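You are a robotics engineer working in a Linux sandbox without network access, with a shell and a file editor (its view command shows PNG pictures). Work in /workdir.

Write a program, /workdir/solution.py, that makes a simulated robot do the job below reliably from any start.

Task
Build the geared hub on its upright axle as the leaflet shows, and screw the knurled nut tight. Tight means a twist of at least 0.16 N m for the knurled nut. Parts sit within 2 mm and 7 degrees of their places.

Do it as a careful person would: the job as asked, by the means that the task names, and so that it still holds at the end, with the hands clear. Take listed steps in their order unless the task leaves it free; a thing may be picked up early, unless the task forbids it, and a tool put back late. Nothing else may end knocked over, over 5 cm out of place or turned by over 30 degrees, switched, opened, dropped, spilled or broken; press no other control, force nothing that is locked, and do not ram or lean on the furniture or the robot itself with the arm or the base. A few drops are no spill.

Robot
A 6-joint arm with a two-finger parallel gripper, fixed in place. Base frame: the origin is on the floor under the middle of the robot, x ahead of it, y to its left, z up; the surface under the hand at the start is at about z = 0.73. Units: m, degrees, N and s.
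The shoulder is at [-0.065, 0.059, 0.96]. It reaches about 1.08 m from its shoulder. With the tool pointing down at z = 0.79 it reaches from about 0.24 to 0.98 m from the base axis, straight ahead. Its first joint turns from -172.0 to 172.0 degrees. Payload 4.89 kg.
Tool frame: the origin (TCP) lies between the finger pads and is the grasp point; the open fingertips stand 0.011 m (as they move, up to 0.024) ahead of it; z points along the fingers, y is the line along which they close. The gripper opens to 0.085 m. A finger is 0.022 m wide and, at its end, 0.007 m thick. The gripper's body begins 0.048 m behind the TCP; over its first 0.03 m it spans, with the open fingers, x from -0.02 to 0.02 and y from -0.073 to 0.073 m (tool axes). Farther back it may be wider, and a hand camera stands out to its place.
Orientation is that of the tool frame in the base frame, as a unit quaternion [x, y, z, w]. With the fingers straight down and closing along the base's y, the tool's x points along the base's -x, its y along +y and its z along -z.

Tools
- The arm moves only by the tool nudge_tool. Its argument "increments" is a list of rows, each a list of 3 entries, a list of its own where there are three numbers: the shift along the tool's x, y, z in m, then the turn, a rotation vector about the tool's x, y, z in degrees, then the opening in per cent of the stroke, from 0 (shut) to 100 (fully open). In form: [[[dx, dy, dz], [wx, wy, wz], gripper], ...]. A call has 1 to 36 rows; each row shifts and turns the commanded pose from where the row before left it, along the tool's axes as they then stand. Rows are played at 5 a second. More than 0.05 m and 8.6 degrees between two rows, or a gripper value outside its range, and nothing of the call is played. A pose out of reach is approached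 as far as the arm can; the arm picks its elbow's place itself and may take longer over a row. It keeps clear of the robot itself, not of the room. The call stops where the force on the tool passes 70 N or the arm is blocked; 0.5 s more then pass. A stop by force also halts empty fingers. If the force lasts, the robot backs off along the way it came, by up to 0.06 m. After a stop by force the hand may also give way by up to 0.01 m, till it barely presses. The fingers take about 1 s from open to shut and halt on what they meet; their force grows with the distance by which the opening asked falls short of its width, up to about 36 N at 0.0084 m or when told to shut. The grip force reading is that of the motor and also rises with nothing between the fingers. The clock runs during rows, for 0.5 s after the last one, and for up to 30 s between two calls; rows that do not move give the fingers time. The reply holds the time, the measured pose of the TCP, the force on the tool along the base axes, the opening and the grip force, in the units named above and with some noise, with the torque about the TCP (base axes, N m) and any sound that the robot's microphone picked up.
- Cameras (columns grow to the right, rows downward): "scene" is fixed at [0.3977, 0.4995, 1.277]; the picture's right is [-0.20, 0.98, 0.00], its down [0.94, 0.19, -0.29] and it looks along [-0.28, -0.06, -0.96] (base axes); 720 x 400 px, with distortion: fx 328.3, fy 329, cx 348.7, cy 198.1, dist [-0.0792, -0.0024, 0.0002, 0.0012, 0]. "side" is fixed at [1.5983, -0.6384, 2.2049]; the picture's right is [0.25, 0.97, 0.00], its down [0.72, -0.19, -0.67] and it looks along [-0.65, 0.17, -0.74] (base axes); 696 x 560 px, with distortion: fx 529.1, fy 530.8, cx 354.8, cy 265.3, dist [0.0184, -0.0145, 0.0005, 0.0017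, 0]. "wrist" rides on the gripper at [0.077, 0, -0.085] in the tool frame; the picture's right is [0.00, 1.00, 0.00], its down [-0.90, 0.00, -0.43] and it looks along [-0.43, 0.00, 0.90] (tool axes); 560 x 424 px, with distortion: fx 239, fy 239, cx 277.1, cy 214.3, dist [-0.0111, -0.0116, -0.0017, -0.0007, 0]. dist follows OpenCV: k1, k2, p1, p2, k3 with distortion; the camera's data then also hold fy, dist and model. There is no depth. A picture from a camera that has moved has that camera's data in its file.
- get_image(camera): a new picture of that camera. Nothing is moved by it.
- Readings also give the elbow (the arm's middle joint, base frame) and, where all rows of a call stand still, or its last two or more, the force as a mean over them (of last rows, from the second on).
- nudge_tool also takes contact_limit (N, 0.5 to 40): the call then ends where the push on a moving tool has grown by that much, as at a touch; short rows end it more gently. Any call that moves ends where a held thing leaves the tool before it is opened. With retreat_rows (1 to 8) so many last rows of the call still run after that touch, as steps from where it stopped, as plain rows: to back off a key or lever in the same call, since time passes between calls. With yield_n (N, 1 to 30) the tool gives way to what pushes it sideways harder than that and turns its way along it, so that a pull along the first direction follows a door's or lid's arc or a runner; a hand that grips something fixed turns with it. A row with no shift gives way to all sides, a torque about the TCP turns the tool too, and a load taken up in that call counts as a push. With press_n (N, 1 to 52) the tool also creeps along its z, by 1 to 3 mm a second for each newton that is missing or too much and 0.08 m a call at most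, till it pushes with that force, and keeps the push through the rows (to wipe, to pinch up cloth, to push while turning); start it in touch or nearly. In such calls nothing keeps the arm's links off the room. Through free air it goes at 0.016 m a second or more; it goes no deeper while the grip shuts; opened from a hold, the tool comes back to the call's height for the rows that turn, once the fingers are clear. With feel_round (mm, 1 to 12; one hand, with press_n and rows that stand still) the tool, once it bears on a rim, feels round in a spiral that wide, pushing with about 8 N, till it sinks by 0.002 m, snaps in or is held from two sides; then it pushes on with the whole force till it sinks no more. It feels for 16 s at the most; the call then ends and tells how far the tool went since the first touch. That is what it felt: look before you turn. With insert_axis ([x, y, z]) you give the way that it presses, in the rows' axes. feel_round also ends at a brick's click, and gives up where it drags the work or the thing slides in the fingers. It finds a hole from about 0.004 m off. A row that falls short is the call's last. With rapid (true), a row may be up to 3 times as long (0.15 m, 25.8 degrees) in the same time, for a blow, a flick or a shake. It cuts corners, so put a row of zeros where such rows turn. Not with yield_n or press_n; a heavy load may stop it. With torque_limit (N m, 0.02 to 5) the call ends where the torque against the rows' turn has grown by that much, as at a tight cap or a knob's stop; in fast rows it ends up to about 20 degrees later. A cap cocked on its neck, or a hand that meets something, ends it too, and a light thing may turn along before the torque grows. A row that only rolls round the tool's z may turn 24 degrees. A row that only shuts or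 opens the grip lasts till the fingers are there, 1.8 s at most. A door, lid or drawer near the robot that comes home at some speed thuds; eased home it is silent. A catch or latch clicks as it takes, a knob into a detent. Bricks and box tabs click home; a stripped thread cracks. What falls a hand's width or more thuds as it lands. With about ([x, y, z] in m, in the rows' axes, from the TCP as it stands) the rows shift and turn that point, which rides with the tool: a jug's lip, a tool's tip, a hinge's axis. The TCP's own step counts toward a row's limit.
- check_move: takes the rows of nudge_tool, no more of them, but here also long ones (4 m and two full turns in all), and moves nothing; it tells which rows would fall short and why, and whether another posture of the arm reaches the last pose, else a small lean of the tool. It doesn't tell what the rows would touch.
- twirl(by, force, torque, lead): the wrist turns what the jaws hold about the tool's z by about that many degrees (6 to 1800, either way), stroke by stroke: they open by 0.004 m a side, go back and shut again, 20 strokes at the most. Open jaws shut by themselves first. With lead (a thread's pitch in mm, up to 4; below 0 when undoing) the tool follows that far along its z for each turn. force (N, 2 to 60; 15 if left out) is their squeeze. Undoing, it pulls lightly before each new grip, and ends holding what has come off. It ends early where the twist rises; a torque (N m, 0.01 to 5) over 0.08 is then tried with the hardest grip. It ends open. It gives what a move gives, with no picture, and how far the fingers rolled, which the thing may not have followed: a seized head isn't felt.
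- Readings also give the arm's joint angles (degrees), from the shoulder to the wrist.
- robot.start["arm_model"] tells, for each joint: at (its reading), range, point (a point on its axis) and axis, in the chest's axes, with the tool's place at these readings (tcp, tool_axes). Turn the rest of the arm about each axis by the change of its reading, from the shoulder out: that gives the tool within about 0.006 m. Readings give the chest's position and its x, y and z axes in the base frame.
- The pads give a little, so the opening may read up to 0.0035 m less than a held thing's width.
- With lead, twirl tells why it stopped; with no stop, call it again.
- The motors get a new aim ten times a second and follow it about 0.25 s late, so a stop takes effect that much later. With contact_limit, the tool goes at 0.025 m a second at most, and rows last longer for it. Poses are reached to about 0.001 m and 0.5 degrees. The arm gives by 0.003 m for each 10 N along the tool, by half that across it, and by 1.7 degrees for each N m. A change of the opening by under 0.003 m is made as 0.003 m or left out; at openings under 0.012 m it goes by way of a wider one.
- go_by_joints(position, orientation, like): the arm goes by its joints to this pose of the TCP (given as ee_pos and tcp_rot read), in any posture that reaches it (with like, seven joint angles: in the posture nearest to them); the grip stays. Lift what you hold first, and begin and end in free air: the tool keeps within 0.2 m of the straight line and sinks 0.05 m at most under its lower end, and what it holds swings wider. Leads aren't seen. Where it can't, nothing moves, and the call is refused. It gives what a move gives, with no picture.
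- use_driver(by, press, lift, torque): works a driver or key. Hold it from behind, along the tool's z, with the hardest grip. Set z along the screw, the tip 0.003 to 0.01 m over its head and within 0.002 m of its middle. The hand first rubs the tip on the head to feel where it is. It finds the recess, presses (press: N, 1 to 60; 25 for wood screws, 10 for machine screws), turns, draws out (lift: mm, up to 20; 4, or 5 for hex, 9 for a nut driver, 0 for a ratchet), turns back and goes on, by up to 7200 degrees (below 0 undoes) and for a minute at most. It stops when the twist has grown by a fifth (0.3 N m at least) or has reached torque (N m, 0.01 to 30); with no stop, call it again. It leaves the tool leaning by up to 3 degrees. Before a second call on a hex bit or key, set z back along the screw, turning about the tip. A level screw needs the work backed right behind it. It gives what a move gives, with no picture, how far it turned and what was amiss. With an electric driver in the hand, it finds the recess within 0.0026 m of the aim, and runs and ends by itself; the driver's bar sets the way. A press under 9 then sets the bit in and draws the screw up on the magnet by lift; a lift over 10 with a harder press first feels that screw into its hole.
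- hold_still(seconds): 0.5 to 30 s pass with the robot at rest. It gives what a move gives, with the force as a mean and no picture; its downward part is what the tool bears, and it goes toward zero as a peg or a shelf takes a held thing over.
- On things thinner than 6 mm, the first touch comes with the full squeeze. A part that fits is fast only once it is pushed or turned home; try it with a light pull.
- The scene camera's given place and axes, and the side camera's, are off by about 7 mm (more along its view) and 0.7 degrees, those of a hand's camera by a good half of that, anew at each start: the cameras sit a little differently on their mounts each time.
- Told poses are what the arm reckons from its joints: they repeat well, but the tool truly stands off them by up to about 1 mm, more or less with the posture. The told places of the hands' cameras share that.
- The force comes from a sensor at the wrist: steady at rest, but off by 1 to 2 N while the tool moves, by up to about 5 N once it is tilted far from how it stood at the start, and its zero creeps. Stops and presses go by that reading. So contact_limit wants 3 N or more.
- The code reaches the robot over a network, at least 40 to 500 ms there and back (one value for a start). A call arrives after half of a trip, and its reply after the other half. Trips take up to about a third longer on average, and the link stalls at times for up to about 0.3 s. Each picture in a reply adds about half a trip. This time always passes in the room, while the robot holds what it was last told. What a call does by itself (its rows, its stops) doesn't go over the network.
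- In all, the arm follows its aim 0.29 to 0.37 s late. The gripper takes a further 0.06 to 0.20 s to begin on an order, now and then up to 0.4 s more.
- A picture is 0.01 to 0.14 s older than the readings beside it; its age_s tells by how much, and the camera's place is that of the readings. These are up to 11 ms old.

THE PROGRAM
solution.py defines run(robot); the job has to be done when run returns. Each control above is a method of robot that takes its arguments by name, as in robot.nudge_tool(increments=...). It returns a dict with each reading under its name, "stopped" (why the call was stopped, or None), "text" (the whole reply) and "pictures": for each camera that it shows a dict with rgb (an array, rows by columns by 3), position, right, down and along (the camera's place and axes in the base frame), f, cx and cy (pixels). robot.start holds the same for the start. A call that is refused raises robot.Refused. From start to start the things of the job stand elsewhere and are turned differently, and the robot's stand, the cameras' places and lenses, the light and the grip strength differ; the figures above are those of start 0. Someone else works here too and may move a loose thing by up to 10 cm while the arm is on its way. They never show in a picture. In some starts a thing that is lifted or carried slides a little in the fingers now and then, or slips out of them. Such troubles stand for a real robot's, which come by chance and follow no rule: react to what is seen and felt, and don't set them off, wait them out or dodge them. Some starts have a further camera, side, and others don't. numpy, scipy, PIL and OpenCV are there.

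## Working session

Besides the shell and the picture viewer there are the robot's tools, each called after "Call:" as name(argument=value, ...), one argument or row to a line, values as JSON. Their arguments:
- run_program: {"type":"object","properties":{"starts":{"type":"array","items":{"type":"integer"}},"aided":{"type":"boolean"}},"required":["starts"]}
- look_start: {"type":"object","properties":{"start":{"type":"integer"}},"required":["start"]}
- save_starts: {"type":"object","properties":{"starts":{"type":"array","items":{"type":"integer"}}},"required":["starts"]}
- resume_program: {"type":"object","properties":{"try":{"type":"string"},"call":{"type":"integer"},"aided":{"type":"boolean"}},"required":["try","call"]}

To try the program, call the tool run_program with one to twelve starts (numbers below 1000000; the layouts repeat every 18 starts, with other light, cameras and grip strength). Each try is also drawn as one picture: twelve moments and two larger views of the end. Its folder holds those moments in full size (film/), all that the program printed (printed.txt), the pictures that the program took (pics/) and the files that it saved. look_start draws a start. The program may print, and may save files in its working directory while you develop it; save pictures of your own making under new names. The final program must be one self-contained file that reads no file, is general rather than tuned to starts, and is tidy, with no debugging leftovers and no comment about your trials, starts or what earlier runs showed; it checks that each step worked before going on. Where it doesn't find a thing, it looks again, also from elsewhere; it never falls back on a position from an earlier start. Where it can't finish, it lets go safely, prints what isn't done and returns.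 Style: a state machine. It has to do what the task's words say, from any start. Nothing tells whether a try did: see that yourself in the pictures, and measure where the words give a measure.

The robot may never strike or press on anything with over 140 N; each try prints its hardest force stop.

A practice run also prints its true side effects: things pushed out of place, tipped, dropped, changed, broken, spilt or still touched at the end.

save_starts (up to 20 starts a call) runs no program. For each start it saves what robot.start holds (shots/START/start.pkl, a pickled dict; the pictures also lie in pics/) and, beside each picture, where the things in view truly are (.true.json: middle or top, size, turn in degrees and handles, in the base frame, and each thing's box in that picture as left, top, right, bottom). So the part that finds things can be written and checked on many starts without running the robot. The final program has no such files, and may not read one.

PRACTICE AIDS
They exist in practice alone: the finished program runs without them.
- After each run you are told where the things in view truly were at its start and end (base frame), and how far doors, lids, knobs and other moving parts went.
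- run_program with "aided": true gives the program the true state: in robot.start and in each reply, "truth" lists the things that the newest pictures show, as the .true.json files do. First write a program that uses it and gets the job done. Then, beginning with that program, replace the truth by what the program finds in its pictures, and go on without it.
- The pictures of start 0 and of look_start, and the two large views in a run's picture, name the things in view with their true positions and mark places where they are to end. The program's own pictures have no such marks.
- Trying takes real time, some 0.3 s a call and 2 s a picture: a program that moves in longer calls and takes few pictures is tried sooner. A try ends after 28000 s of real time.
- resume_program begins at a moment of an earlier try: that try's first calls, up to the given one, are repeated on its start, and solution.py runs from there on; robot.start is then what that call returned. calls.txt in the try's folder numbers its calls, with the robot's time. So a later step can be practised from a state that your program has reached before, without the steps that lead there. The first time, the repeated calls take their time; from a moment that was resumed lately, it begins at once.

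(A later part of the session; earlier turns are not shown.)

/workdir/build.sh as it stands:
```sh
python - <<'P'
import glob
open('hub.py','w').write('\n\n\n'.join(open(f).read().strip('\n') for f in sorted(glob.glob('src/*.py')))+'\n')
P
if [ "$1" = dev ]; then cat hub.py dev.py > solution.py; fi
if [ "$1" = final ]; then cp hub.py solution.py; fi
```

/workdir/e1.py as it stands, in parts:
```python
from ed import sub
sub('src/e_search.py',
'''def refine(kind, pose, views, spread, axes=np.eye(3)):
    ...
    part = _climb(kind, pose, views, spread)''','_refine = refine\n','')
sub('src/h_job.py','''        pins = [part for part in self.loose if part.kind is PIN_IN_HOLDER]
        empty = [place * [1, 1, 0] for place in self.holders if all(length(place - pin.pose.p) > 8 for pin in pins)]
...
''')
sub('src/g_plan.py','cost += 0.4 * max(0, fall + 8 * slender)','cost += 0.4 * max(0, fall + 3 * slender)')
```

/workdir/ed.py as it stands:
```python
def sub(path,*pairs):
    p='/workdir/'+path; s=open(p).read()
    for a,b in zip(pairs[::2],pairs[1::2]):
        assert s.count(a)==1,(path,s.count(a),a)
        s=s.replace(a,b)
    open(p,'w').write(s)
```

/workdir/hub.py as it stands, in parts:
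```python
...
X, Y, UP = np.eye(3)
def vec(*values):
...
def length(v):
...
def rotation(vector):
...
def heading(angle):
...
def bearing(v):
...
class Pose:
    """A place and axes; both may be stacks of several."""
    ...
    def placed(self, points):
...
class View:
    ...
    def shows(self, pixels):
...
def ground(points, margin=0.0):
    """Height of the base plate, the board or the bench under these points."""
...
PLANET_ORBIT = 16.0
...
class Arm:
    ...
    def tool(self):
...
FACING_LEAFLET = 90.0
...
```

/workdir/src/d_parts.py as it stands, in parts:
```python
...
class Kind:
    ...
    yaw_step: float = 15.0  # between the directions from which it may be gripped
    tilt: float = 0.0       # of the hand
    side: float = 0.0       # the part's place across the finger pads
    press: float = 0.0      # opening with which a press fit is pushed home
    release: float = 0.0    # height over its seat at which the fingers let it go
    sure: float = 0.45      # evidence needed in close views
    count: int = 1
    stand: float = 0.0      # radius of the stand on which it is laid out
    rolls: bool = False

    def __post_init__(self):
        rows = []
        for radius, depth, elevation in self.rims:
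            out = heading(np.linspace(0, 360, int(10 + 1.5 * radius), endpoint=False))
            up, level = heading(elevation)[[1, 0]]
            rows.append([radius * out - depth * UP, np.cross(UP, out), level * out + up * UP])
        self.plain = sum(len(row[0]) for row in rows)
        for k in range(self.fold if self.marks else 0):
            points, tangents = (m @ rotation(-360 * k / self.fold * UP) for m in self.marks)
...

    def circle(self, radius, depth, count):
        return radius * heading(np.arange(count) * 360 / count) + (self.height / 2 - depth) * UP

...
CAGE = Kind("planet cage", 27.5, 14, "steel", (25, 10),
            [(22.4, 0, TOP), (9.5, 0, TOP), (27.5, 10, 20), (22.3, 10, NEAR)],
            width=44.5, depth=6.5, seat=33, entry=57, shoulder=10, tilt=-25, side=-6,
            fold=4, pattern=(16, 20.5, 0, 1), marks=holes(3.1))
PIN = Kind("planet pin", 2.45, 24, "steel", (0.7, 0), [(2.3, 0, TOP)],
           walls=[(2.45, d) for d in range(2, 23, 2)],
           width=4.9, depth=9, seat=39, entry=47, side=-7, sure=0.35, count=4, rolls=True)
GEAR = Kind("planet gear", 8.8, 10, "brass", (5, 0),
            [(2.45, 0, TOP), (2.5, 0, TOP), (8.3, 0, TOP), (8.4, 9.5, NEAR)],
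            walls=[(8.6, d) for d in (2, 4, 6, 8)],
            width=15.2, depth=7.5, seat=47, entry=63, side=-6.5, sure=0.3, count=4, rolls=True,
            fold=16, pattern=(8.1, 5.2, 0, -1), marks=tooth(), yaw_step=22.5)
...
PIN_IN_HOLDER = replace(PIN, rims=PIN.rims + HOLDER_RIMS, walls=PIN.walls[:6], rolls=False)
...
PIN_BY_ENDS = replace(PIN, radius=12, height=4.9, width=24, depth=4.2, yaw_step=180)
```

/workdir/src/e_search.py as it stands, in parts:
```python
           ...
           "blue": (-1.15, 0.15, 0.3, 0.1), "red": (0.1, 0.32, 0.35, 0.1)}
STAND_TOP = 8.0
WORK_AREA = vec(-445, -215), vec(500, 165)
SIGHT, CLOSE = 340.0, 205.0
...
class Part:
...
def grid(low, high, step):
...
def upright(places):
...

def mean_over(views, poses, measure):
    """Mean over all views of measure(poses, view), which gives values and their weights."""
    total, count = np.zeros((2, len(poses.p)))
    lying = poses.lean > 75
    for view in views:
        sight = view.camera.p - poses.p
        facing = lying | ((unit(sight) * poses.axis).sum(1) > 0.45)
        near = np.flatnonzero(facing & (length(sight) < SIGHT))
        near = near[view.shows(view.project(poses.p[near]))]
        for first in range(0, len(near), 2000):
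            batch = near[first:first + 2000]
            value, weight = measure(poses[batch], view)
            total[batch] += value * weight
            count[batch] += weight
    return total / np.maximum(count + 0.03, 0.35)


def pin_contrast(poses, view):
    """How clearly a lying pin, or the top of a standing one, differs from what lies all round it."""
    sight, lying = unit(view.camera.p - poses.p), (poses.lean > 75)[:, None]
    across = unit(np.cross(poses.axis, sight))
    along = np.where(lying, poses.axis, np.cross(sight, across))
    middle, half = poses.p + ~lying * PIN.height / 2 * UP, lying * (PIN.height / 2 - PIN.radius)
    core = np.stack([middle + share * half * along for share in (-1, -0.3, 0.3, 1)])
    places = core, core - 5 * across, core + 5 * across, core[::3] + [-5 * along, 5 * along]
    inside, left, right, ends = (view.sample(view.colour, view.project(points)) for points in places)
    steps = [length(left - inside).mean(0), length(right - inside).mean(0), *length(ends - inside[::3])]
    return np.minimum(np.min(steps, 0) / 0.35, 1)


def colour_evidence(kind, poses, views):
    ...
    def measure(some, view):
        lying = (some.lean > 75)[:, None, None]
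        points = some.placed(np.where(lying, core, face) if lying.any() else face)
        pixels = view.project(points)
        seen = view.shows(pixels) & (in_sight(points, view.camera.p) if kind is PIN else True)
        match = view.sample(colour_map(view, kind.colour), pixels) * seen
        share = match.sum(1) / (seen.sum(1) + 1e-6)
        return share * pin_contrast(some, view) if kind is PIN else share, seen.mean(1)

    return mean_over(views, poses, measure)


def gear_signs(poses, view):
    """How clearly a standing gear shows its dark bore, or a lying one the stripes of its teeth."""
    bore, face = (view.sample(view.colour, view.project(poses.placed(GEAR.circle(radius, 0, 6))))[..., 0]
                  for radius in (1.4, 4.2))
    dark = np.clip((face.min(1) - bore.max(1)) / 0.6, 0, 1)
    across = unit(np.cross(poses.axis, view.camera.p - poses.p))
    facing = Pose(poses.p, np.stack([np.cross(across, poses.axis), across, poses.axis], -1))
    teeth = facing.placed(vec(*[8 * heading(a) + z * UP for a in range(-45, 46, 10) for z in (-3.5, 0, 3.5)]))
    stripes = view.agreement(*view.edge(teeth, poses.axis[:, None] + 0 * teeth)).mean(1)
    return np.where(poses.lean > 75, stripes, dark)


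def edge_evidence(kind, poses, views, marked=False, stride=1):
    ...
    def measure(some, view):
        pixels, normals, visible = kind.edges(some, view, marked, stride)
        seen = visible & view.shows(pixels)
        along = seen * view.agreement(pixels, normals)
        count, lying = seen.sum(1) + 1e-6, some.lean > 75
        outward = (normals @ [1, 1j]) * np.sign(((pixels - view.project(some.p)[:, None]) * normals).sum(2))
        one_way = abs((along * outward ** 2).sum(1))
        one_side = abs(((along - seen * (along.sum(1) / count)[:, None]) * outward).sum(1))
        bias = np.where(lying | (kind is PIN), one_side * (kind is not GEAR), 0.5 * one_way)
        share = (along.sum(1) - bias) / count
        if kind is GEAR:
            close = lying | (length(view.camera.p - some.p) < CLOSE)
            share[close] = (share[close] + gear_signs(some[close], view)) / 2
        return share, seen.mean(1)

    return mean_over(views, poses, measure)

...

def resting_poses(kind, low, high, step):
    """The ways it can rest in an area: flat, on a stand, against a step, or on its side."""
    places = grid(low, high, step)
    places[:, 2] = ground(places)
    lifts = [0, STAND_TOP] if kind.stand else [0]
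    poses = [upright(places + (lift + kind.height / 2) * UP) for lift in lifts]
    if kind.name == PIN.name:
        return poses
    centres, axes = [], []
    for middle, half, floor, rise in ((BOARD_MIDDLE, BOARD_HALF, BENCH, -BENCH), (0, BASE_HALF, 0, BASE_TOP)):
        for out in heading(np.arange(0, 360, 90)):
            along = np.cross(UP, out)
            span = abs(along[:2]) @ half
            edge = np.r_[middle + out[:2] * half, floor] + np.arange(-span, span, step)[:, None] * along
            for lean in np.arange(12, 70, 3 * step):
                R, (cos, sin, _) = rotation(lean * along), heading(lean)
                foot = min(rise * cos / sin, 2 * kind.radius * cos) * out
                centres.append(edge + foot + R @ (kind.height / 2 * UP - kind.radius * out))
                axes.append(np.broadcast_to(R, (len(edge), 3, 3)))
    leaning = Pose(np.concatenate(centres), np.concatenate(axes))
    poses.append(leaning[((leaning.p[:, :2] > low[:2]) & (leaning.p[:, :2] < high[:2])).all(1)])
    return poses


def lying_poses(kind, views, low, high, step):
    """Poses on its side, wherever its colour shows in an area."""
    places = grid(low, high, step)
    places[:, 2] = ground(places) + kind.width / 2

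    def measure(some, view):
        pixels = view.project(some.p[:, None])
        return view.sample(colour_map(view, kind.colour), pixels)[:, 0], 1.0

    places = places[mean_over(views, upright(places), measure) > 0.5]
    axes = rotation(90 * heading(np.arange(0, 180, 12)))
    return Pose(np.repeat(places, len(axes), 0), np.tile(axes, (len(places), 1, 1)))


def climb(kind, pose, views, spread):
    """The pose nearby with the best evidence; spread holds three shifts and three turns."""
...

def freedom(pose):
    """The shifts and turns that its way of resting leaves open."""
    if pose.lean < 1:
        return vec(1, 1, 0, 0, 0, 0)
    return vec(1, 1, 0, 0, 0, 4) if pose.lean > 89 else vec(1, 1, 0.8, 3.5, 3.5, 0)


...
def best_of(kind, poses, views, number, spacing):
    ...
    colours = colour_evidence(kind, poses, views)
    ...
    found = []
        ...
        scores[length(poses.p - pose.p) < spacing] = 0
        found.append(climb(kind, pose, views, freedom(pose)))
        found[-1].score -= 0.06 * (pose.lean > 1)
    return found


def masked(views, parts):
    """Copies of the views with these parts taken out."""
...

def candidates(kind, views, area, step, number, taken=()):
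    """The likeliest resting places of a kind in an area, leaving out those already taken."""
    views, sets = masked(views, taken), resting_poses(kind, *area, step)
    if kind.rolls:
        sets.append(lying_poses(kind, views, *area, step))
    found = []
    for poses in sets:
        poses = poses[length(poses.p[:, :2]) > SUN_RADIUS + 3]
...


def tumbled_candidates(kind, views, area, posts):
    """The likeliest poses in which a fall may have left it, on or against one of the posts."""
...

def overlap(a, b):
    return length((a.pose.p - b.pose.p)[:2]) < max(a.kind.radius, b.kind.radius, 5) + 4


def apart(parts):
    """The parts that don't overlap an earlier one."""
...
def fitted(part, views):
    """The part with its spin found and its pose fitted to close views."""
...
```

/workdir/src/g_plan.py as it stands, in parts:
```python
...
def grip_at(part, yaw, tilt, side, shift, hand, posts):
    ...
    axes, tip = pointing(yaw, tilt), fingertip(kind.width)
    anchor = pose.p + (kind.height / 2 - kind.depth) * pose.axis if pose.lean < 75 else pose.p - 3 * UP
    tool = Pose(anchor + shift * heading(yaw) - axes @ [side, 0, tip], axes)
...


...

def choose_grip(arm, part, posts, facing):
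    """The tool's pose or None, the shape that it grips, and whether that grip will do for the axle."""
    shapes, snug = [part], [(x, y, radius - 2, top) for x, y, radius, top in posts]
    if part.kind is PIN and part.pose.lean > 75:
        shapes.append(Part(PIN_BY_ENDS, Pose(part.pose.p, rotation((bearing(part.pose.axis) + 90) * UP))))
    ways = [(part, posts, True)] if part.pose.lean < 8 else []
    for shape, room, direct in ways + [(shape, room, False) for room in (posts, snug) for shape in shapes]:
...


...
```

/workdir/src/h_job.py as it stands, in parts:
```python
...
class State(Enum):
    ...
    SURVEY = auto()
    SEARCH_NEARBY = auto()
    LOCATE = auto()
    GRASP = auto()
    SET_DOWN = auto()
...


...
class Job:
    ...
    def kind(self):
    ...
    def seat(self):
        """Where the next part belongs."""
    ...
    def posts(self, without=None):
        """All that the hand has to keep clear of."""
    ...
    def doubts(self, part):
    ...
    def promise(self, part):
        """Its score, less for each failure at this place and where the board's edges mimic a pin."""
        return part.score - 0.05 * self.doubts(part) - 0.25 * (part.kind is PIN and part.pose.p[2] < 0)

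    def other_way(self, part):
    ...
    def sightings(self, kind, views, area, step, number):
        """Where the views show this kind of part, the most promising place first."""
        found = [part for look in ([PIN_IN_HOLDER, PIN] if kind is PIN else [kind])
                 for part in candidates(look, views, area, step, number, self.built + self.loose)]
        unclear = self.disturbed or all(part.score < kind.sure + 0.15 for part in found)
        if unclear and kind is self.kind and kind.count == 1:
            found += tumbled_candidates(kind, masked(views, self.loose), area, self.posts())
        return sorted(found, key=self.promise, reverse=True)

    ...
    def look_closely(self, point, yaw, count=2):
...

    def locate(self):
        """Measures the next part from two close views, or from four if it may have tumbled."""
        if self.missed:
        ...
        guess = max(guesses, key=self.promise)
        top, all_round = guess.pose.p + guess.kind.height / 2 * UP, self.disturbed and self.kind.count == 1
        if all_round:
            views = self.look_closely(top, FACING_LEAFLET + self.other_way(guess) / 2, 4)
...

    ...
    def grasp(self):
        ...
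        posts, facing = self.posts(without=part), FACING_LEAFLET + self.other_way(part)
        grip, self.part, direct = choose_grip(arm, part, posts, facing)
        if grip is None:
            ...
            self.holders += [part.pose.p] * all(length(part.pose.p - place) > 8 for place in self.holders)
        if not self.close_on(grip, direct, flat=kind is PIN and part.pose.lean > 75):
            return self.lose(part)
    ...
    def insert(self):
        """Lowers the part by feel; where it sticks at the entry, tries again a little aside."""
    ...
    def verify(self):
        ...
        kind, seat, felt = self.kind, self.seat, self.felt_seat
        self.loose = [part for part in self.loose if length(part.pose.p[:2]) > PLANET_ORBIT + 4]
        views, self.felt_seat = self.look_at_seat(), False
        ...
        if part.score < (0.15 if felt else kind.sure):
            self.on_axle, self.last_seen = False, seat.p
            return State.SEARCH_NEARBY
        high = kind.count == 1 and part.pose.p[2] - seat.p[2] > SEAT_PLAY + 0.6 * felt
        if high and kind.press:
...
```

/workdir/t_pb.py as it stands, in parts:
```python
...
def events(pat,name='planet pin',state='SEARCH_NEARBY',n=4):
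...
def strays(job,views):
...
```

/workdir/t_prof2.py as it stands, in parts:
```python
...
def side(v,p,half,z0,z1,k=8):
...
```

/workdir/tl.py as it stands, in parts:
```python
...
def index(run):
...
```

View /workdir/t.png

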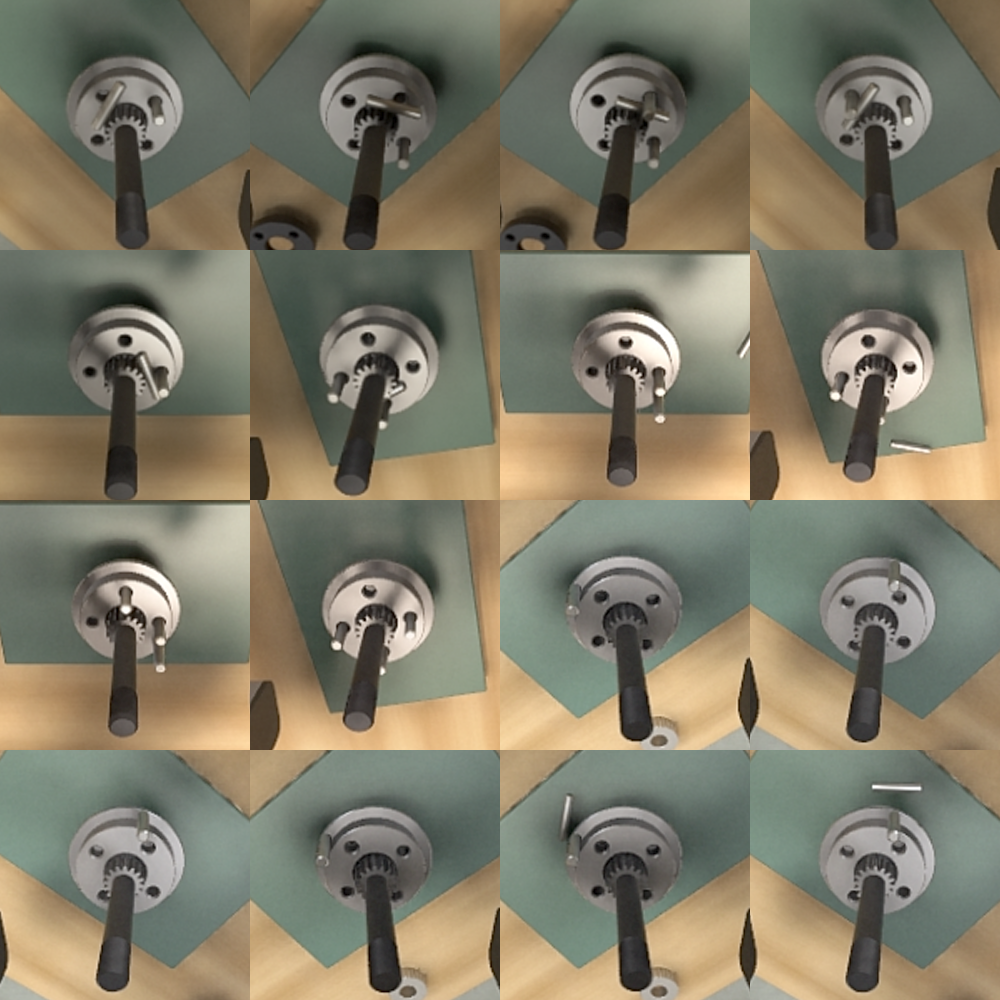

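```bash
cd /workdir && export OMP_NUM_THREADS=1 OPENBLAS_NUM_THREADS=1 && rm -rf src_bak3 && cp -r src src_bak3 && grep -n "75" src/[d-h]*.py | grep -v "0\.75\|3\.75" && python - <<'E'
from ed import sub
sub('src/d_parts.py',
'''    rolls: bool = False
''','''    rolls: bool = False
    pitches: tuple = (0,)   # at which it can lie on its side, flat or with one end propped up
''',
'''    def circle(self, radius, depth, count):''','''    def lies(self, pose):
        return pose.lean > 75 - max(self.pitches)

    def circle(self, radius, depth, count):''',
'''side=-7, sure=0.35, count=4, rolls=True)''','''side=-7, sure=0.35, count=4, rolls=True,
           pitches=(0, 14, 28))''')
sub('src/e_search.py',
'''def mean_over(views, poses, measure):''','''def mean_over(kind, views, poses, measure):''',
'''    lying = poses.lean > 75
''','''    lying = kind.lies(poses)
''',
'''(poses.lean > 75)[:, None]
    across''','''PIN.lies(poses)[:, None]
    across''',
'''        lying = (some.lean > 75)[:, None, None]''','''        lying = kind.lies(some)[:, None, None]''',
'''seen.mean(1)

    return mean_over(views, poses, measure)


def gear_signs''','''seen.mean(1)

    return mean_over(kind, views, poses, measure)


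def gear_signs''',
'''np.where(poses.lean > 75, stripes, dark)''','''np.where(GEAR.lies(poses), stripes, dark)''',
'''1e-6, some.lean > 75''','''1e-6, kind.lies(some)''',
'''        return share, seen.mean(1)

    return mean_over(views, poses, measure)''','''        return share, seen.mean(1)

    return mean_over(kind, views, poses, measure)''',
'''def resting_poses(kind, low, high, step):
    """The ways it can rest in an area: flat, on a stand, against a step, or on its side."""
    places = grid(low, high, step)
    places[:, 2] = ground(places)
    lifts = [0, STAND_TOP] if kind.stand else [0]
    poses = [upright(places + (lift + kind.height / 2) * UP) for lift in lifts]
    if kind.name == PIN.name:
        return poses
    centres, axes = [], []
''','''def cage_level(places):
    """Height of the fitted cage's top or flange under these places."""
    return CAGE.seat + CAGE.height - CAGE.shoulder * (length(places[:, :2]) > CAGE.width / 2)


def leaning_poses(kind, low, high, step):
    """Poses in an area that lean on the edge of the board or the base plate."""
    centres, axes = [], []
''',
'''    poses.append(leaning[((leaning.p[:, :2] > low[:2]) & (leaning.p[:, :2] < high[:2])).all(1)])
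    return poses


def lying_poses(kind, views, low, high, step):
    """Poses on its side, wherever its colour shows in an area."""
    places = grid(low, high, step)
    places[:, 2] = ground(places) + kind.width / 2

''','''    return leaning[((leaning.p[:, :2] > low[:2]) & (leaning.p[:, :2] < high[:2])).all(1)]


def lying_poses(kind, views, places, pitch):
    """Poses on its side on those of the places where its colour shows."""
''',
'''    places = places[mean_over(views, upright(places), measure) > 0.5]
    axes = rotation(90 * heading(np.arange(0, 180, 12)))
''','''    places = places + heading(pitch) @ [kind.width / 2, kind.height / 2, 0] * UP
    places = places[mean_over(kind, views, upright(places), measure) > 0.5]
    axes = rotation((90 - pitch) * heading(np.arange(0, 360 if pitch else 180, 12)))
''',
'''def freedom(pose):''','''def freedom(kind, pose):''',
'''vec(1, 1, 0.8, 3.5, 3.5, 0)
''','''vec(1, 1, 0.8, 3.5, 3.5, 4 * kind.lies(pose))
''',
'''        found.append(climb(kind, pose, views, freedom(pose)))
        found[-1].score -= 0.06 * (pose.lean > 1)
''','''        found.append(climb(kind, pose, views, freedom(kind, pose)))
        found[-1].score -= 0.06 * (pose.lean > 1) + 0.08 * (kind is PIN and 1 < pose.lean < 89)
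''',
'''def candidates(kind, views, area, step, number, taken=()):
    """The likeliest resting places of a kind in an area, leaving out those already taken."""
    views, sets = masked(views, taken), resting_poses(kind, *area, step)
    if kind.rolls:
        sets.append(lying_poses(kind, views, *area, step))
    found = []
''','''def candidates(kind, views, area, step, number, taken, level=ground):
    """The likeliest poses in an area, away from the parts taken: flat, on a stand, leaning or lying."""
    views, places, found = masked(views, taken), grid(*area, step), []
    places[:, 2] = level(places)
    sets = [upright(places + (lift + kind.height / 2) * UP) for lift in (0, STAND_TOP)[:1 + bool(kind.stand)]]
    if kind.name != PIN.name:
        sets.append(leaning_poses(kind, *area, step))
    if kind.rolls:
        sets += [lying_poses(kind, views, places, pitch) for pitch in kind.pitches]
''',
'''def overlap(a, b):''','''def pins_on_cage(views, area, taken):
    """The likeliest poses of a fallen pin that stands or lies on the fitted cage."""
    area = np.clip(np.array(area)[:, :2], -CAGE.radius, CAGE.radius)
    pins = [part for part in taken if part.kind is PIN]
    found = candidates(PIN, views, area, 1.0, 2, pins, cage_level) if (area[0] < area[1]).all() else []
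    return [part for part in found if length(part.pose.p[:2]) < CAGE.radius]


def overlap(a, b):''')
sub('src/g_plan.py',
'''    anchor = pose.p + (kind.height / 2 - kind.depth) * pose.axis if pose.lean < 75 else pose.p - 3 * UP''',
'''    anchor = pose.p - 3 * UP if kind.lies(pose) else pose.p + (kind.height / 2 - kind.depth) * pose.axis''',
'''def choose_grip(arm, part, posts, facing):''','''def choose_grip(arm, part, posts, facing, failures):''',
'''    if part.kind is PIN and part.pose.lean > 75:
        shapes.append(Part(PIN_BY_ENDS, Pose(part.pose.p, rotation((bearing(part.pose.axis) + 90) * UP))))
''','''    if part.kind is PIN and part.pose.lean > 80:
        crosswise = Pose(part.pose.p, rotation((bearing(part.pose.axis) + 90) * UP))
        shapes.insert(1 - failures % 2, Part(PIN_BY_ENDS, crosswise))
''')
sub('src/h_job.py',
'''        """Its score, less for each failure at this place and where the board's edges mimic a pin."""
        return part.score - 0.05 * self.doubts(part) - 0.25 * (part.kind is PIN and part.pose.p[2] < 0)
''','''        """Its score, less for each failure there, and for a pin on the bench or cage, which have look-alikes."""
        unlikely = part.kind is PIN and not 0 < part.pose.p[2] < CAGE.seat
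        return part.score - 0.05 * self.doubts(part) - 0.2 * unlikely
''',
'''        found = [part for look in ([PIN_IN_HOLDER, PIN] if kind is PIN else [kind])
                 for part in candidates(look, views, area, step, number, self.built + self.loose)]
        unclear = self.disturbed or all(part.score < kind.sure + 0.15 for part in found)
        if unclear and kind is self.kind and kind.count == 1:
            found += tumbled_candidates(kind, masked(views, self.loose), area, self.posts())
''','''        taken, looks = self.built + self.loose, [PIN_IN_HOLDER, PIN] if kind is PIN else [kind]
        found = [part for look in looks for part in candidates(look, views, area, step, number, taken)]
        unclear = self.disturbed or all(part.score < kind.sure + 0.15 for part in found)
        if unclear and kind is self.kind and kind.count == 1:
            found += tumbled_candidates(kind, masked(views, self.loose), area, self.posts())
        if unclear and kind is self.kind is PIN:
            found += pins_on_cage(views, area, taken)
''',
'''        top, all_round = guess.pose.p + guess.kind.height / 2 * UP, self.disturbed and self.kind.count == 1
''','''        top = guess.pose.p + guess.kind.height / 2 * UP
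        all_round = self.disturbed and self.kind.count == 1 or length(top[:2]) < 50
''',
'''        """Measures the next part from two close views, or from four if it may have tumbled."""''',
'''        """Measures the next part from two close views; from four if it has tumbled or is by the axle."""''',
'''choose_grip(arm, part, posts, facing)''','''choose_grip(arm, part, posts, facing, self.doubts(part))''',
'''flat=kind is PIN and part.pose.lean > 75)''','''flat=kind is PIN and kind.lies(part.pose))''')
E
sh build.sh; cat > t_pb2.py <<'E'
from t_pb import *
n=top=0
for pat in sys.argv[1:]:
  for run,call,job,ns,first in events(pat):
    views=[rv(run,n_) for n_ in ns]; S=strays(job,views)
    area=np.clip(job.last_seen[:2]+vec(-150,150)[:,None],*WORK_AREA)
    job.visits[State.AFTER_DROP]=1; job.doubted=[]; t=time.time()
    F=apart(job.sightings(PIN,views,area,2.0,3)); t=time.time()-t
    def hit(f): return any(length((f.pose.p-p)[:2])<6 for p,_ in S)
    S=[s for s in S if (abs(s[0]-job.last_seen)[:2]<150).all()]
    if not S: continue
    n+=1; good=bool(F) and hit(F[0]); top+=good
    if not good or any(2<t_%90<88 or p[2]>40 for p,t_ in S) or 5<F[0].pose.lean<88: print(run[2:],call,'%.0fs'%t,[(np.round(p).astype(int).tolist(),round(t)) for p,t in S],'|',' '.join('%s%.2f%s/%d'%('*' if hit(f) else '',job.promise(f),str(np.round(f.pose.p).astype(int).tolist()).replace(' ',''),f.pose.lean) for f in F[:4]),flush=True)
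print(top,'of',n)
E
time python t_pb2.py 038_start20[137] 039_start20[128] | cut -c1-210
```

```text
src/e_search.py:45:    lying = poses.lean > 75
src/e_search.py:61:    sight, lying = unit(view.camera.p - poses.p), (poses.lean > 75)[:, None]
src/e_search.py:78:        lying = (some.lean > 75)[:, None, None]
src/e_search.py:98:    return np.where(poses.lean > 75, stripes, dark)
src/e_search.py:107:        count, lying = seen.sum(1) + 1e-6, some.lean > 75
src/g_plan.py:37:    anchor = pose.p + (kind.height / 2 - kind.depth) * pose.axis if pose.lean < 75 else pose.p - 3 * UP
src/g_plan.py:85:    if part.kind is PIN and part.pose.lean > 75:
src/h_job.py:7:BASE_LEVEL, SEAT_PLAY = 755.0, 1.4
src/h_job.py:160:        yaw = np.clip(wrap(bearing(-seat.p) - 75) + 75, -50, 200) if self.kind.count > 1 else FACING_LEAFLET
src/h_job.py:249:            yaw = bearing(-guess.pose.axis) if 10 < guess.pose.lean < 75 else FACING_LEAFLET
src/h_job.py:290:        if not self.close_on(grip, direct, flat=kind is PIN and part.pose.lean > 75):
8_start203 217 3s [([106, -36, 2], 90)] | *0.64[107,-36,3]/73 0.21[15,-162,2]/90 -0.06[23,10,39]/90
8_start203 346 3s [([72, -32, 16], 90)] | *0.56[73,-32,16]/78 0.14[1,-22,51]/76 -0.04[23,9,39]/90 -0.11[-10,-23,44]/60
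8_start203 414 3s [([34, -20, 16], 90)] | *0.58[34,-20,18]/85 0.32[24,-20,16]/77 0.05[-5,-24,42]/81 0.00[-6,-13,49]/90
8_start203 571 3s [([167, -36, 2], 90)] | *0.49[169,-35,3]/82 0.24[14,-162,2]/90 0.22[24,5,42]/80 0.18[19,-17,39]/89
8_start203 604 1s [([251, -110, 2], 90)] | *0.58[253,-110,3]/79
8_start203 817 4s [([60, -6, 16], 90)] | *0.47[61,-5,16]/82 0.23[-6,-12,49]/89 0.13[11,5,49]/89 0.06[24,2,42]/73
8_start203 937 3s [([49, -23, 16], 90)] | *0.58[49,-23,17]/78 0.25[14,-162,2]/90 0.24[-12,-21,42]/80 0.21[-13,21,39]/90
8_start203 1004 3s [([-12, 1, 55], 25)] | 0.10[11,-4,51]/81 0.07[24,1,41]/75 0.03[7,22,39]/89 *0.00[-10,6,53]/63
8_start203 1148 3s [([-12, 1, 55], 25)] | 0.17[7,11,49]/90 0.09[83,-173,8]/56 0.07[-4,10,52]/76 -0.01[88,-182,-10]/89
8_start207 218 3s [([237, -128, 8], 119)] | 0.25[22,-157,12]/0 0.22[8,-170,7]/57 *0.22[239,-129,9]/59 0.14[12,-18,42]/76
8_start207 255 4s [([58, -15, 16], 90)] | 0.37[17,-20,15]/90 *0.37[58,-15,19]/79 0.18[44,134,6]/78 0.14[-5,-15,53]/82
8_start207 388 3s [([-21, -82, 2], 90), ([58, -15, 16], 90)] | *0.58[-19,-81,5]/86 0.52[14,-20,39]/89 *0.39[58,-15,17]/85 0.18[22,-12,43]/82
8_start207 524 3s [([58, -15, 16], 90)] | *0.49[59,-14,16]/77 0.33[-5,-165,4]/76 0.23[23,11,39]/90 0.22[15,-163,7]/61
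8_start207 583 3s [([111, -5, 2], 90)] | *0.49[112,-4,3]/78 0.29[22,-150,12]/0 0.21[15,-158,8]/69 0.19[3,22,52]/77
9_start201 381 3s [([13, 0, 49], 90)] | 0.14[-1,-22,54]/75 0.12[-5,-13,49]/89 -0.12[-11,-21,44]/61
9_start201 505 2s [([170, -52, 2], 90), ([12, 0, 49], 90)] | *0.57[169,-51,3]/83 0.28[10,-21,42]/75 0.21[10,-154,2]/89 0.16[23,-10,39]/90
9_start201 564 2s [([167, -20, 2], 90), ([12, 0, 49], 90)] | *0.62[165,-21,2]/90 0.29[12,-21,44]/75 0.29[22,-4,49]/89 0.22[14,-162,2]/90
9_start201 623 3s [([114, -14, 12], 180), ([12, 0, 49], 90)] | *0.58[113,-14,12]/0 0.27[-11,22,39]/90 0.27[10,23,39]/89 0.22[135,133,5]/73
9_start201 660 4s [([-14, 163, -10], 90), ([12, -1, 49], 90)] | 0.48[10,25,15]/89 *0.33[-15,163,-10]/89 0.31[-5,-12,49]/89 0.30[11,5,49]/89
9_start201 678 4s [([12, -1, 49], 90)] | 0.45[12,6,54]/50 0.27[-5,-13,49]/90 0.14[24,2,42]/71
9_start201 738 4s [([12, -1, 49], 90)] | *0.40[11,3,52]/74 0.27[-5,-13,49]/90 0.15[24,1,41]/70 0.11[16,-6,55]/66
9_start201 756 4s [([-14, 163, -10], 90), ([12, -1, 49], 90)] | *0.36[-14,163,-10]/89 0.29[12,6,49]/89 0.24[-5,-13,49]/90 0.18[24,2,40]/71
9_start202 312 3s [([68, 5, 17], 90)] | *0.39[68,4,17]/69 0.10[-5,-15,49]/90 -0.00[-23,4,39]/89 -0.10[24,-5,42]/72
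9_start202 512 4s [([16, -8, 60], 0)] | 0.44[9,25,15]/89 0.28[-6,-14,49]/90 *0.25[15,-9,59]/0 0.20[12,4,49]/90
9_start202 530 4s [([16, -8, 60], 0)] | *0.46[15,-9,59]/0 0.34[-5,-13,49]/90 0.08[11,4,49]/90 0.05[4,-19,54]/62
9_start208 221 4s [([123, -112, 8], 124)] | 0.52[8,-23,39]/90 0.42[-7,-23,41]/81 0.38[3,-158,12]/0 0.28[23,-156,12]/0
9_start208 252 4s [([123, -112, 8], 124), ([154, -111, 12], 0)] | *0.76[154,-111,12]/0 0.55[2,-24,39]/89 0.47[15,-153,12]/0 0.36[-5,-166,2]/89
9_start208 283 4s [([123, -112, 8], 124), ([125, -93, 12], 0)] | *0.72[126,-94,12]/0 0.49[-6,-23,39]/89 0.40[5,-25,39]/89 *0.37[124,-111,7]/69
9_start208 320 3s [([123, -112, 8], 124), ([98, -76, 12], 0)] | *0.75[99,-77,12]/0 *0.48[124,-113,8]/62 0.28[22,-161,6]/71 0.25[-2,-153,6]/75
9_start208 473 4s [([123, -112, 8], 124), ([39, -57, 12], 180)] | *0.65[40,-58,12]/0 *0.48[123,-112,9]/66 0.35[-23,-1,43]/75 0.33[20,-158,12]/0
9_start208 524 3s [([123, -112, 8], 124)] | 0.41[7,-155,6]/74 *0.36[126,-112,2]/89 0.34[-8,-26,46]/62 0.30[6,-26,39]/90
9_start208 542 3s [([123, -112, 8], 124)] | 0.33[10,-154,4]/82 0.32[29,-161,12]/0 0.31[22,-16,41]/77 *0.28[123,-112,9]/58
9_start208 674 3s [([123, -112, 8], 124)] | *0.38[127,-113,2]/89 0.34[-5,-27,44]/69 0.31[12,-155,9]/59 0.12[-18,-15,45]/54
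9_start208 692 3s [([123, -112, 8], 124)] | 0.34[24,-12,42]/75 *0.33[123,-111,8]/58 0.32[29,-161,12]/0 0.31[4,-26,40]/77
63 of 75
real	4m50.799s
user	4m46.165s
sys	0m0.785s
```

```bash
cd /workdir && export OMP_NUM_THREADS=1 OPENBLAS_NUM_THREADS=1 && python - <<'E'
from ed import sub
sub('src/e_search.py',
'''def cage_level(places):
    """Height of the fitted cage's top or flange under these places."""
    return CAGE.seat + CAGE.height - CAGE.shoulder * (length(places[:, :2]) > CAGE.width / 2)


''','',
'''taken, level=ground):''','''taken, level=None):''',
'''    places[:, 2] = level(places)
''','''    places[:, 2] = level or ground(places)
''',
'''    area = np.clip(np.array(area)[:, :2], -CAGE.radius, CAGE.radius)
    pins = [part for part in taken if part.kind is PIN]
    found = candidates(PIN, views, area, 1.0, 2, pins, cage_level) if (area[0] < area[1]).all() else []
    return [part for part in found if length(part.pose.p[:2]) < CAGE.radius]
''','''    area, pins = np.clip(np.array(area)[:, :2], -20, 20), [part for part in taken if part.kind is PIN]
    if (area[0] == area[1]).any():
        return []
    found = candidates(PIN, views, area, 1.0, 3, pins, CAGE.seat + CAGE.height)
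    return [part for part in found if length(part.pose.p[:2]) < 22 and not 1 < part.pose.lean < 89]
''')
E
sh build.sh; cat > t_pb3.py <<'E'
from t_pb import *
cache={}
for pat in sys.argv[1:]:
  for k,(run,call,job,ns,first) in enumerate(events(pat)):
    views=[rv(run,n_) for n_ in ns]; S=strays(job,views)
    if run not in cache: cache.clear(); cache[run]=[rv(run,n) for n in first]
    area=np.clip(job.last_seen[:2]+vec(-150,150)[:,None],*WORK_AREA)
    job.visits[State.AFTER_DROP]=1; job.doubted=[]
    F=apart(job.sightings(PIN,views,area,2.0,3))
    def hit(f): return any(length((f.pose.p-p)[:2])<6 for p,_ in S)
    def old(f): return climb(PIN,f.pose,cache[run],0.5*freedom(PIN,f.pose)).score
    print(run[2:],call,' '.join('%s%.2f(%.2f)%s/%d'%('*' if hit(f) else '',f.score,old(f),str(np.round(f.pose.p).astype(int).tolist()).replace(' ',''),f.pose.lean) for f in F[:5] if f.score>.25),flush=True)
E
time python t_pb3.py 039_start208 038_start207 | cut -c1-200
```

```text
9_start208 190 *0.55(0.00)[15,-31,15]/90 0.27(0.01)[4,-153,12]/0
9_start208 221 0.38(-0.03)[3,-158,12]/0 0.28(-0.00)[23,-156,12]/0 0.46(0.00)[-8,-10,49]/89
9_start208 252 *0.76(0.00)[154,-111,12]/0 0.47(-0.00)[15,-153,12]/0 0.36(0.07)[-5,-166,2]/89 *0.29(-0.00)[123,-112,9]/61 0.49(0.05)[2,-20,59]/0
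9_start208 283 *0.72(-0.00)[126,-94,12]/0 *0.37(-0.00)[124,-111,7]/69 0.53(0.04)[0,-22,59]/0 0.28(0.03)[14,-154,5]/74 0.27(0.05)[-2,-154,4]/73
9_start208 320 *0.75(0.00)[99,-77,12]/0 *0.48(-0.00)[124,-113,8]/62 0.28(0.08)[22,-161,6]/71
9_start208 473 *0.65(-0.01)[40,-58,12]/0 *0.48(-0.00)[123,-112,9]/66 0.33(-0.05)[20,-158,12]/0 0.30(0.06)[-1,-154,9]/59 0.36(0.00)[-18,-6,59]/0
9_start208 524 0.41(0.14)[7,-155,6]/74 *0.36(-0.01)[126,-112,2]/89 0.29(-0.01)[-8,-20,49]/89 0.26(0.01)[7,-11,49]/89
9_start208 542 0.33(0.08)[10,-154,4]/82 0.32(-0.06)[29,-161,12]/0 *0.28(-0.00)[123,-112,9]/58 0.27(-0.04)[38,-159,12]/0
9_start208 602 0.46(-0.00)[-371,-63,2]/90 0.38(0.01)[-360,-40,8]/63 0.29(0.03)[-390,-59,12]/0
9_start208 620 0.61(0.05)[-370,-46,5]/74 0.49(0.06)[-382,-50,7]/76
9_start208 674 *0.38(-0.01)[127,-113,2]/89 0.31(0.09)[12,-155,9]/59
9_start208 692 *0.33(-0.00)[123,-111,8]/58 0.32(-0.06)[29,-161,12]/0
9_start208 752 0.44(-0.01)[373,-176,-10]/90 0.41(0.06)[404,-36,-5]/64
9_start208 770 
8_start207 218 0.25(-0.05)[22,-157,12]/0
8_start207 255 0.37(-0.00)[17,-20,15]/90 *0.37(0.00)[58,-15,19]/79 0.26(0.02)[-5,-13,49]/90
8_start207 292 *0.50(0.00)[43,-61,2]/89 *0.38(-0.00)[59,-14,15]/90
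8_start207 351 *0.74(-0.00)[-30,-98,12]/0 *0.52(0.00)[59,-15,17]/81 0.39(0.00)[50,-20,25]/0 0.58(0.17)[4,12,59]/0 0.25(0.13)[19,-165,5]/77
8_start207 388 *0.58(-0.00)[-19,-81,5]/86 *0.39(0.00)[58,-15,17]/85
8_start207 447 *0.64(0.00)[-13,-86,2]/89 0.82(0.16)[4,12,59]/0 0.69(-0.00)[19,-2,59]/0 0.42(-0.00)[50,-19,25]/0 0.34(0.10)[19,-165,4]/70
8_start207 506 *0.71(-0.00)[-24,-79,12]/0 0.73(-0.01)[6,14,59]/0 *0.49(-0.00)[59,-15,15]/90 0.35(0.02)[20,-163,5]/78
8_start207 524 *0.49(0.00)[59,-14,16]/77 0.33(-0.02)[-5,-165,4]/76 0.35(0.04)[-5,-15,59]/0
8_start207 583 *0.49(0.00)[112,-4,3]/78 0.29(-0.03)[22,-150,12]/0 0.37(-0.01)[6,13,59]/0 0.36(-0.01)[-15,16,49]/89
8_start207 642 *0.48(-0.00)[90,-12,12]/0 0.33(0.00)[18,-153,4]/80 0.31(0.00)[22,22,18]/79 0.50(-0.01)[-16,15,49]/90 0.47(-0.01)[-21,4,49]/89
8_start207 679 *0.66(0.00)[45,29,15]/89 0.36(0.00)[15,-24,19]/80 0.37(0.08)[-4,-15,59]/0 0.27(0.14)[42,140,-10]/89
8_start207 738 *0.52(-0.00)[80,-9,12]/0 0.38(-0.00)[9,27,22]/71 0.30(0.02)[18,-153,5]/75 0.36(-0.00)[-13,-1,59]/0
8_start207 789 *0.53(-0.00)[-23,-79,12]/0 0.71(-0.00)[-11,-3,59]/0 0.31(0.01)[27,-155,2]/90 0.26(0.05)[25,-168,2]/89
8_start207 807 0.30(-0.06)[-35,-162,12]/0 0.38(0.12)[-77,-175,-8]/81 0.35(0.16)[-28,-176,-10]/89
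8_start207 873 *0.56(-0.00)[-24,-79,12]/0 0.26(-0.08)[-12,-158,12]/0 0.42(0.11)[-127,-217,-10]/90 0.30(0.17)[-23,-175,-10]/89
8_start207 891 *0.72(-0.00)[-24,-78,12]/0 0.29(-0.06)[37,-160,12]/0 0.40(0.03)[-154,-175,-10]/89 0.33(-0.02)[11,-19,49]/90 0.28(0.03)[-93,-213,-5]/58
8_start207 957 *0.52(-0.00)[-24,-78,12]/0 0.41(-0.06)[-37,-163,12]/0 0.33(-0.09)[-26,-160,12]/0 0.39(0.09)[-22,-175,-10]/89 0.31(0.03)[-150,-176,-8]/81
8_start207 975 *0.55(-0.00)[-23,-78,12]/0 0.30(-0.02)[38,-158,12]/0 0.28(0.08)[-129,-216,-10]/90
8_start207 1041 *0.62(-0.00)[-23,-79,12]/0 0.30(0.05)[9,-178,-10]/90 0.29(0.10)[-130,-216,-10]/90
8_start207 1059 0.48(-0.01)[11,-18,49]/90 0.27(-0.06)[37,-160,12]/0 0.30(0.17)[12,-175,-10]/90 0.30(-0.04)[-90,-210,-5]/54 0.28(0.11)[-153,-177,-10]/89
real	1m45.858s
user	1m44.377s
sys	0m0.591s
```

```bash
cd /workdir && export OMP_NUM_THREADS=1 OPENBLAS_NUM_THREADS=1 && python - <<'E'
from ed import sub
s=open('src/e_search.py').read(); a=s.index('def pins_on_cage'); b=s.index('def overlap')
open('src/e_search.py','w').write(s[:a]+'''def pins_on_cage(views, built):
    """The likeliest poses of a fallen pin that stands or lies flat on the fitted cage."""
    pins = [part for part in built if part.kind is PIN]
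    found = candidates(PIN, views, vec((-21, -21), (21, 21)), 1.0, 3, pins, CAGE_TOP)
    return [part for part in found if length(part.pose.p[:2]) < CAGE.width / 2 and not 1 < part.pose.lean < 89]


'''+s[b:])
sub('src/e_search.py','''STAND_TOP = 8.0
''','''STAND_TOP, CAGE_TOP = 8.0, CAGE.seat + CAGE.height
''')
sub('src/h_job.py',
'''        """Its score, less for each failure there, and for a pin on the bench or cage, which have look-alikes."""
        unlikely = part.kind is PIN and not 0 < part.pose.p[2] < CAGE.seat
        return part.score - 0.05 * self.doubts(part) - 0.2 * unlikely
''','''        """Its score, less for each failure at this place and where the board's edges mimic a pin."""
        return part.score - 0.05 * self.doubts(part) - 0.2 * (part.kind is PIN and part.pose.p[2] < 0)
''',
'''        if unclear and kind is self.kind is PIN:
            found += pins_on_cage(views, area, taken)
''','',
'''    SEARCH_NEARBY = auto()
''','''    SEARCH_NEARBY = auto()
    SEARCH_CAGE = auto()
''',
'''    def locate(self):''','''    def search_cage(self):
        """Looks from all round whether a fallen pin has stayed on top of the cage."""
        views = self.look_closely(CAGE_TOP * UP, FACING_LEAFLET, 4)
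        found = [part for part in pins_on_cage(views, self.built) if self.promise(part) > PIN.sure]
        if not found:
            return State.SEARCH_NEARBY
        self.part, self.on_axle = fitted(max(found, key=self.promise), views), True
        self.loose.append(self.part)
        return State.GRASP

    def locate(self):''',
'''            self.on_axle, self.last_seen = False, seat.p
            return State.SEARCH_NEARBY
''','''            self.on_axle, self.last_seen = False, seat.p
            return State.SEARCH_CAGE if kind is PIN else State.SEARCH_NEARBY
''',
'''if length(part.pose.p[:2]) > PLANET_ORBIT + 4]''','''if length(part.pose.p[:2]) > PLANET_ORBIT + 7]''')
E
sh build.sh; cat > t_pl2.py <<'E'
from t_pb import *
import collections; C=collections.Counter()
for pat in sys.argv[1:]:
  for run,call,job,ns,first in events(pat,state='LOCATE',n=2):
    G=[p for p in job.loose if p.kind.name==PIN.name]
    if not G or len(ns)<2: continue
    views=[rv(run,n) for n in ns]
    if views[0].d['call']>call+8: continue
    T=[(p,t) for v in views for nm,p,t,y in v.truth if nm==PIN.name]
    g=min(G,key=lambda g:length(g.pose.p-views[0].tool.placed(vec([0,0,55]))[0]))
    p,t=min(T+[(vec(999,0,0),0)],key=lambda x:length(x[0]-g.pose.p))
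    real=length(p-g.pose.p)<14; cls='ghost' if not real else 'up' if t%180<5 else 'flat' if abs(t-90)<3 else 'prop'
    if cls=='up' and C['n']>25: continue
    C['n']+=cls=='up'
    job.loose.remove(g); job.visits[State.AFTER_DROP]=1; job.doubted=[]
    F=job.sightings(PIN,views,(g.pose.p-14,g.pose.p+14),1.0,2)
    ok=bool(F) and F[0].score>=.35; f=fitted(F[0],views) if ok else None
    got='ghost' if not ok else 'up' if f.pose.lean<8 else 'flat' if f.pose.lean>89 else 'prop'
    C[cls,got]+=1
    if got!=cls or cls=='prop': print(run[2:],call,cls,p.round(),t,'->',f and (f.pose.p.round(1).tolist(),round(f.pose.lean)),[(round(x.pose.lean),round(float(x.score),2)) for x in F[:4]],flush=True)
print(C)
E
time python t_pl2.py 039_start20[0458] 038_start207 | cut -c1-200
```

```text
9_start200 235 flat [ 22. -37.  16.] 90 -> ([21.6, -37.1, 17.0], 80) [(70, 0.71), (71, 0.64), (90, 0.6), (67, 0.21)]
9_start200 462 flat [38. 76.  2.] 90 -> ([39.2, 77.4, 0.3], 88) [(85, 0.6), (90, 0.57), (68, 0.27)]
9_start200 488 ghost [ 50. -98.   2.] 90 -> ([52.0, -95.3, 2.7], 68) [(79, 0.58), (90, 0.55), (72, 0.42)]
9_start200 587 flat [ 44. -43.  16.] 90 -> ([46.0, -40.4, 16.6], 77) [(68, 0.64), (78, 0.51), (90, 0.49)]
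9_start200 648 flat [ -5. -43.  16.] 90 -> ([-4.2, -40.5, 18.0], 79) [(82, 0.55), (90, 0.54), (64, 0.3)]
9_start200 816 flat [ -7. -63.   2.] 90 -> ([-6.8, -62.1, 1.4], 72) [(78, 0.62), (90, 0.6)]
9_start200 867 ghost [  -9. -106.    2.] 90 -> ([-7.1, -103.1, 2.5], 90) [(90, 0.69), (84, 0.49), (61, 0.34)]
9_start200 952 flat [-24. -25.  16.] 90 -> ([-21.9, -21.7, 19.0], 74) [(70, 0.7), (76, 0.59), (90, 0.53), (59, 0.22)]
9_start200 994 flat [-24. -25.  16.] 90 -> ([-23.4, -21.0, 15.5], 70) [(69, 0.7), (68, 0.66), (90, 0.58)]
9_start200 1030 flat [-24. -25.  16.] 90 -> ([-21.6, -21.6, 18.0], 80) [(71, 0.73), (70, 0.7), (90, 0.55), (60, 0.23)]
9_start200 1072 flat [-24. -25.  16.] 90 -> ([-23.4, -24.3, 17.6], 54) [(64, 0.7), (64, 0.7), (90, 0.54), (65, 0.39)]
9_start200 1108 flat [-24. -25.  16.] 90 -> ([-23.3, -20.0, 13.0], 72) [(70, 0.74), (70, 0.73), (90, 0.48), (62, 0.17)]
9_start200 1150 ghost [999.   0.   0.] 0 -> ([311.5, -181.3, -9.6], 90) [(90, 0.45), (79, 0.36), (90, 0.36), (72, 0.24)]
9_start200 1168 flat [-24. -25.  16.] 90 -> ([-21.9, -23.6, 18.2], 63) [(69, 0.71), (64, 0.69), (90, 0.55), (56, 0.33)]
9_start200 1186 flat [-24. -25.  16.] 90 -> ([-24.2, -22.3, 16.9], 82) [(78, 0.47), (90, 0.44), (59, 0.16)]
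9_start204 458 flat [ 39. -23.  16.] 90 -> ([40.4, -25.0, 17.2], 71) [(75, 0.45), (90, 0.41), (64, 0.21)]
9_start204 618 flat [-11. -72.   2.] 90 -> ([-12.3, -72.2, 0.3], 73) [(72, 0.69), (90, 0.5), (69, 0.46)]
9_start204 770 flat [  9. -22.  16.] 90 -> None []
9_start204 1023 flat [ 57. -41.  16.] 90 -> ([55.4, -41.5, 16.9], 79) [(76, 0.51), (90, 0.45), (72, 0.26)]
9_start204 1088 flat [67.  4. 16.] 90 -> ([65.9, 2.9, 18.3], 72) [(78, 0.59), (90, 0.57), (69, 0.48)]
9_start204 1114 ghost [142. -16.   2.] 90 -> ([141.2, -16.3, 4.5], 74) [(74, 0.6), (70, 0.53), (90, 0.51)]
9_start204 1420 ghost [  9. -22.  16.] 90 -> ([93.4, -175.9, -9.5], 90) [(90, 0.39), (63, 0.3), (90, 0.3), (71, 0.26)]
9_start204 1504 ghost [  9. -22.  16.] 90 -> ([125.7, -183.4, -9.6], 90) [(90, 0.43), (63, 0.36), (75, 0.36), (90, 0.34)]
9_start204 1546 ghost [  9. -22.  16.] 90 -> ([-1.9, -164.7, 8.5], 77) [(64, 0.54), (90, 0.46), (79, 0.41), (90, 0.36)]
9_start204 1597 ghost [  9. -22.  16.] 90 -> ([95.0, -181.7, -9.5], 90) [(90, 0.4), (77, 0.28), (60, 0.26), (90, 0.25)]
9_start204 1603 ghost [  9. -22.  16.] 90 -> ([124.7, -185.6, -9.6], 90) [(90, 0.44), (59, 0.42), (79, 0.4), (90, 0.3)]
9_start204 1663 ghost [999.   0.   0.] 0 -> ([107.8, 162.9, -9.6], 90) [(90, 0.47), (77, 0.41), (74, 0.27), (65, 0.25)]
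9_start204 1681 ghost [  9. -22.  16.] 90 -> ([126.3, -182.7, -9.5], 90) [(90, 0.51), (70, 0.45), (68, 0.44), (90, 0.38)]
9_start205 451 flat [ 108. -100.    2.] 90 -> ([107.9, -97.7, 1.3], 73) [(78, 0.57), (90, 0.51), (67, 0.38), (90, 0.21)]
9_start205 609 flat [ 94. -30.   2.] 90 -> ([93.7, -28.3, 1.8], 76) [(74, 0.6), (90, 0.51), (68, 0.31)]
9_start205 653 flat [36. -1. 16.] 90 -> ([36.9, -1.1, 16.1], 78) [(74, 0.75), (90, 0.49), (75, 0.4)]
9_start205 681 flat [126.   8.   2.] 90 -> ([126.4, 9.2, 1.8], 67) [(75, 0.72), (90, 0.5), (68, 0.42)]
9_start205 844 flat [32. 10. 16.] 90 -> ([30.7, 10.8, 18.1], 62) [(67, 0.73), (64, 0.72), (90, 0.58), (58, 0.41)]
9_start205 1278 flat [92. 14.  2.] 90 -> ([93.0, 15.3, 5.4], 73) [(77, 0.6), (90, 0.49), (69, 0.41)]
9_start205 1322 flat [ 92. -30.   2.] 90 -> ([92.3, -28.6, 1.4], 74) [(79, 0.58), (90, 0.5), (68, 0.28)]
9_start205 1501 ghost [ 92. -30.   2.] 90 -> ([205.3, -177.5, -6.2], 65) [(62, 0.39)]
9_start205 1519 flat [92. 14.  2.] 90 -> ([91.4, 16.5, 2.2], 75) [(74, 0.62), (90, 0.51), (70, 0.5)]
9_start208 518 ghost [ 123. -112.    8.] 124 -> ([-1.0, -168.2, 5.7], 71) [(63, 0.36), (90, 0.25), (80, 0.17), (78, 0.13)]
9_start208 536 prop [ 123. -112.    8.] 124 -> ([123.2, -112.5, 8.8], 53) [(57, 0.47), (0, 0.3)]
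9_start208 686 prop [ 123. -112.    8.] 124 -> None [(0, 0.32), (60, 0.31), (77, 0.29)]
9_start208 764 ghost [999.   0.   0.] 0 -> ([369.5, -186.0, -9.6], 90) [(90, 0.43), (62, 0.39), (80, 0.39), (90, 0.39)]
9_start208 782 ghost [999.   0.   0.] 0 -> ([373.3, -183.5, -8.5], 85) [(84, 0.37), (76, 0.36), (90, 0.34), (63, 0.29)]
8_start207 400 flat [-21. -82.   2.] 90 -> ([-18.9, -83.1, 2.6], 75) [(79, 0.55), (90, 0.53), (72, 0.29)]
8_start207 867 ghost [-24. -79.  12.] 180 -> ([-5.7, -165.9, 2.5], 90) [(90, 0.44), (59, 0.37), (65, 0.32), (71, 0.32)]
8_start207 885 ghost [-24. -79.  12.] 180 -> ([-5.5, -156.8, 1.6], 78) [(76, 0.42), (90, 0.24), (90, 0.41), (65, 0.21)]
8_start207 969 ghost [-24. -79.  12.] 180 -> ([-30.8, -165.8, 7.1], 38) [(58, 0.42), (71, 0.36), (62, 0.35), (0, 0.25)]
8_start207 1035 ghost [-24. -79.  12.] 180 -> ([-8.3, -156.3, 5.6], 52) [(61, 0.38), (90, 0.34), (90, 0.33), (75, 0.32)]
Counter({('flat', 'flat'): 40, ('ghost', 'ghost'): 31, 'n': 26, ('up', 'up'): 26, ('flat', 'prop'): 25, ('ghost', 'flat'): 10, ('ghost', 'prop'): 9, ('flat', 'ghost'): 1, ('prop', 'prop'): 1, ('prop',
real	0m48.018s
user	0m45.279s
sys	0m0.710s
```

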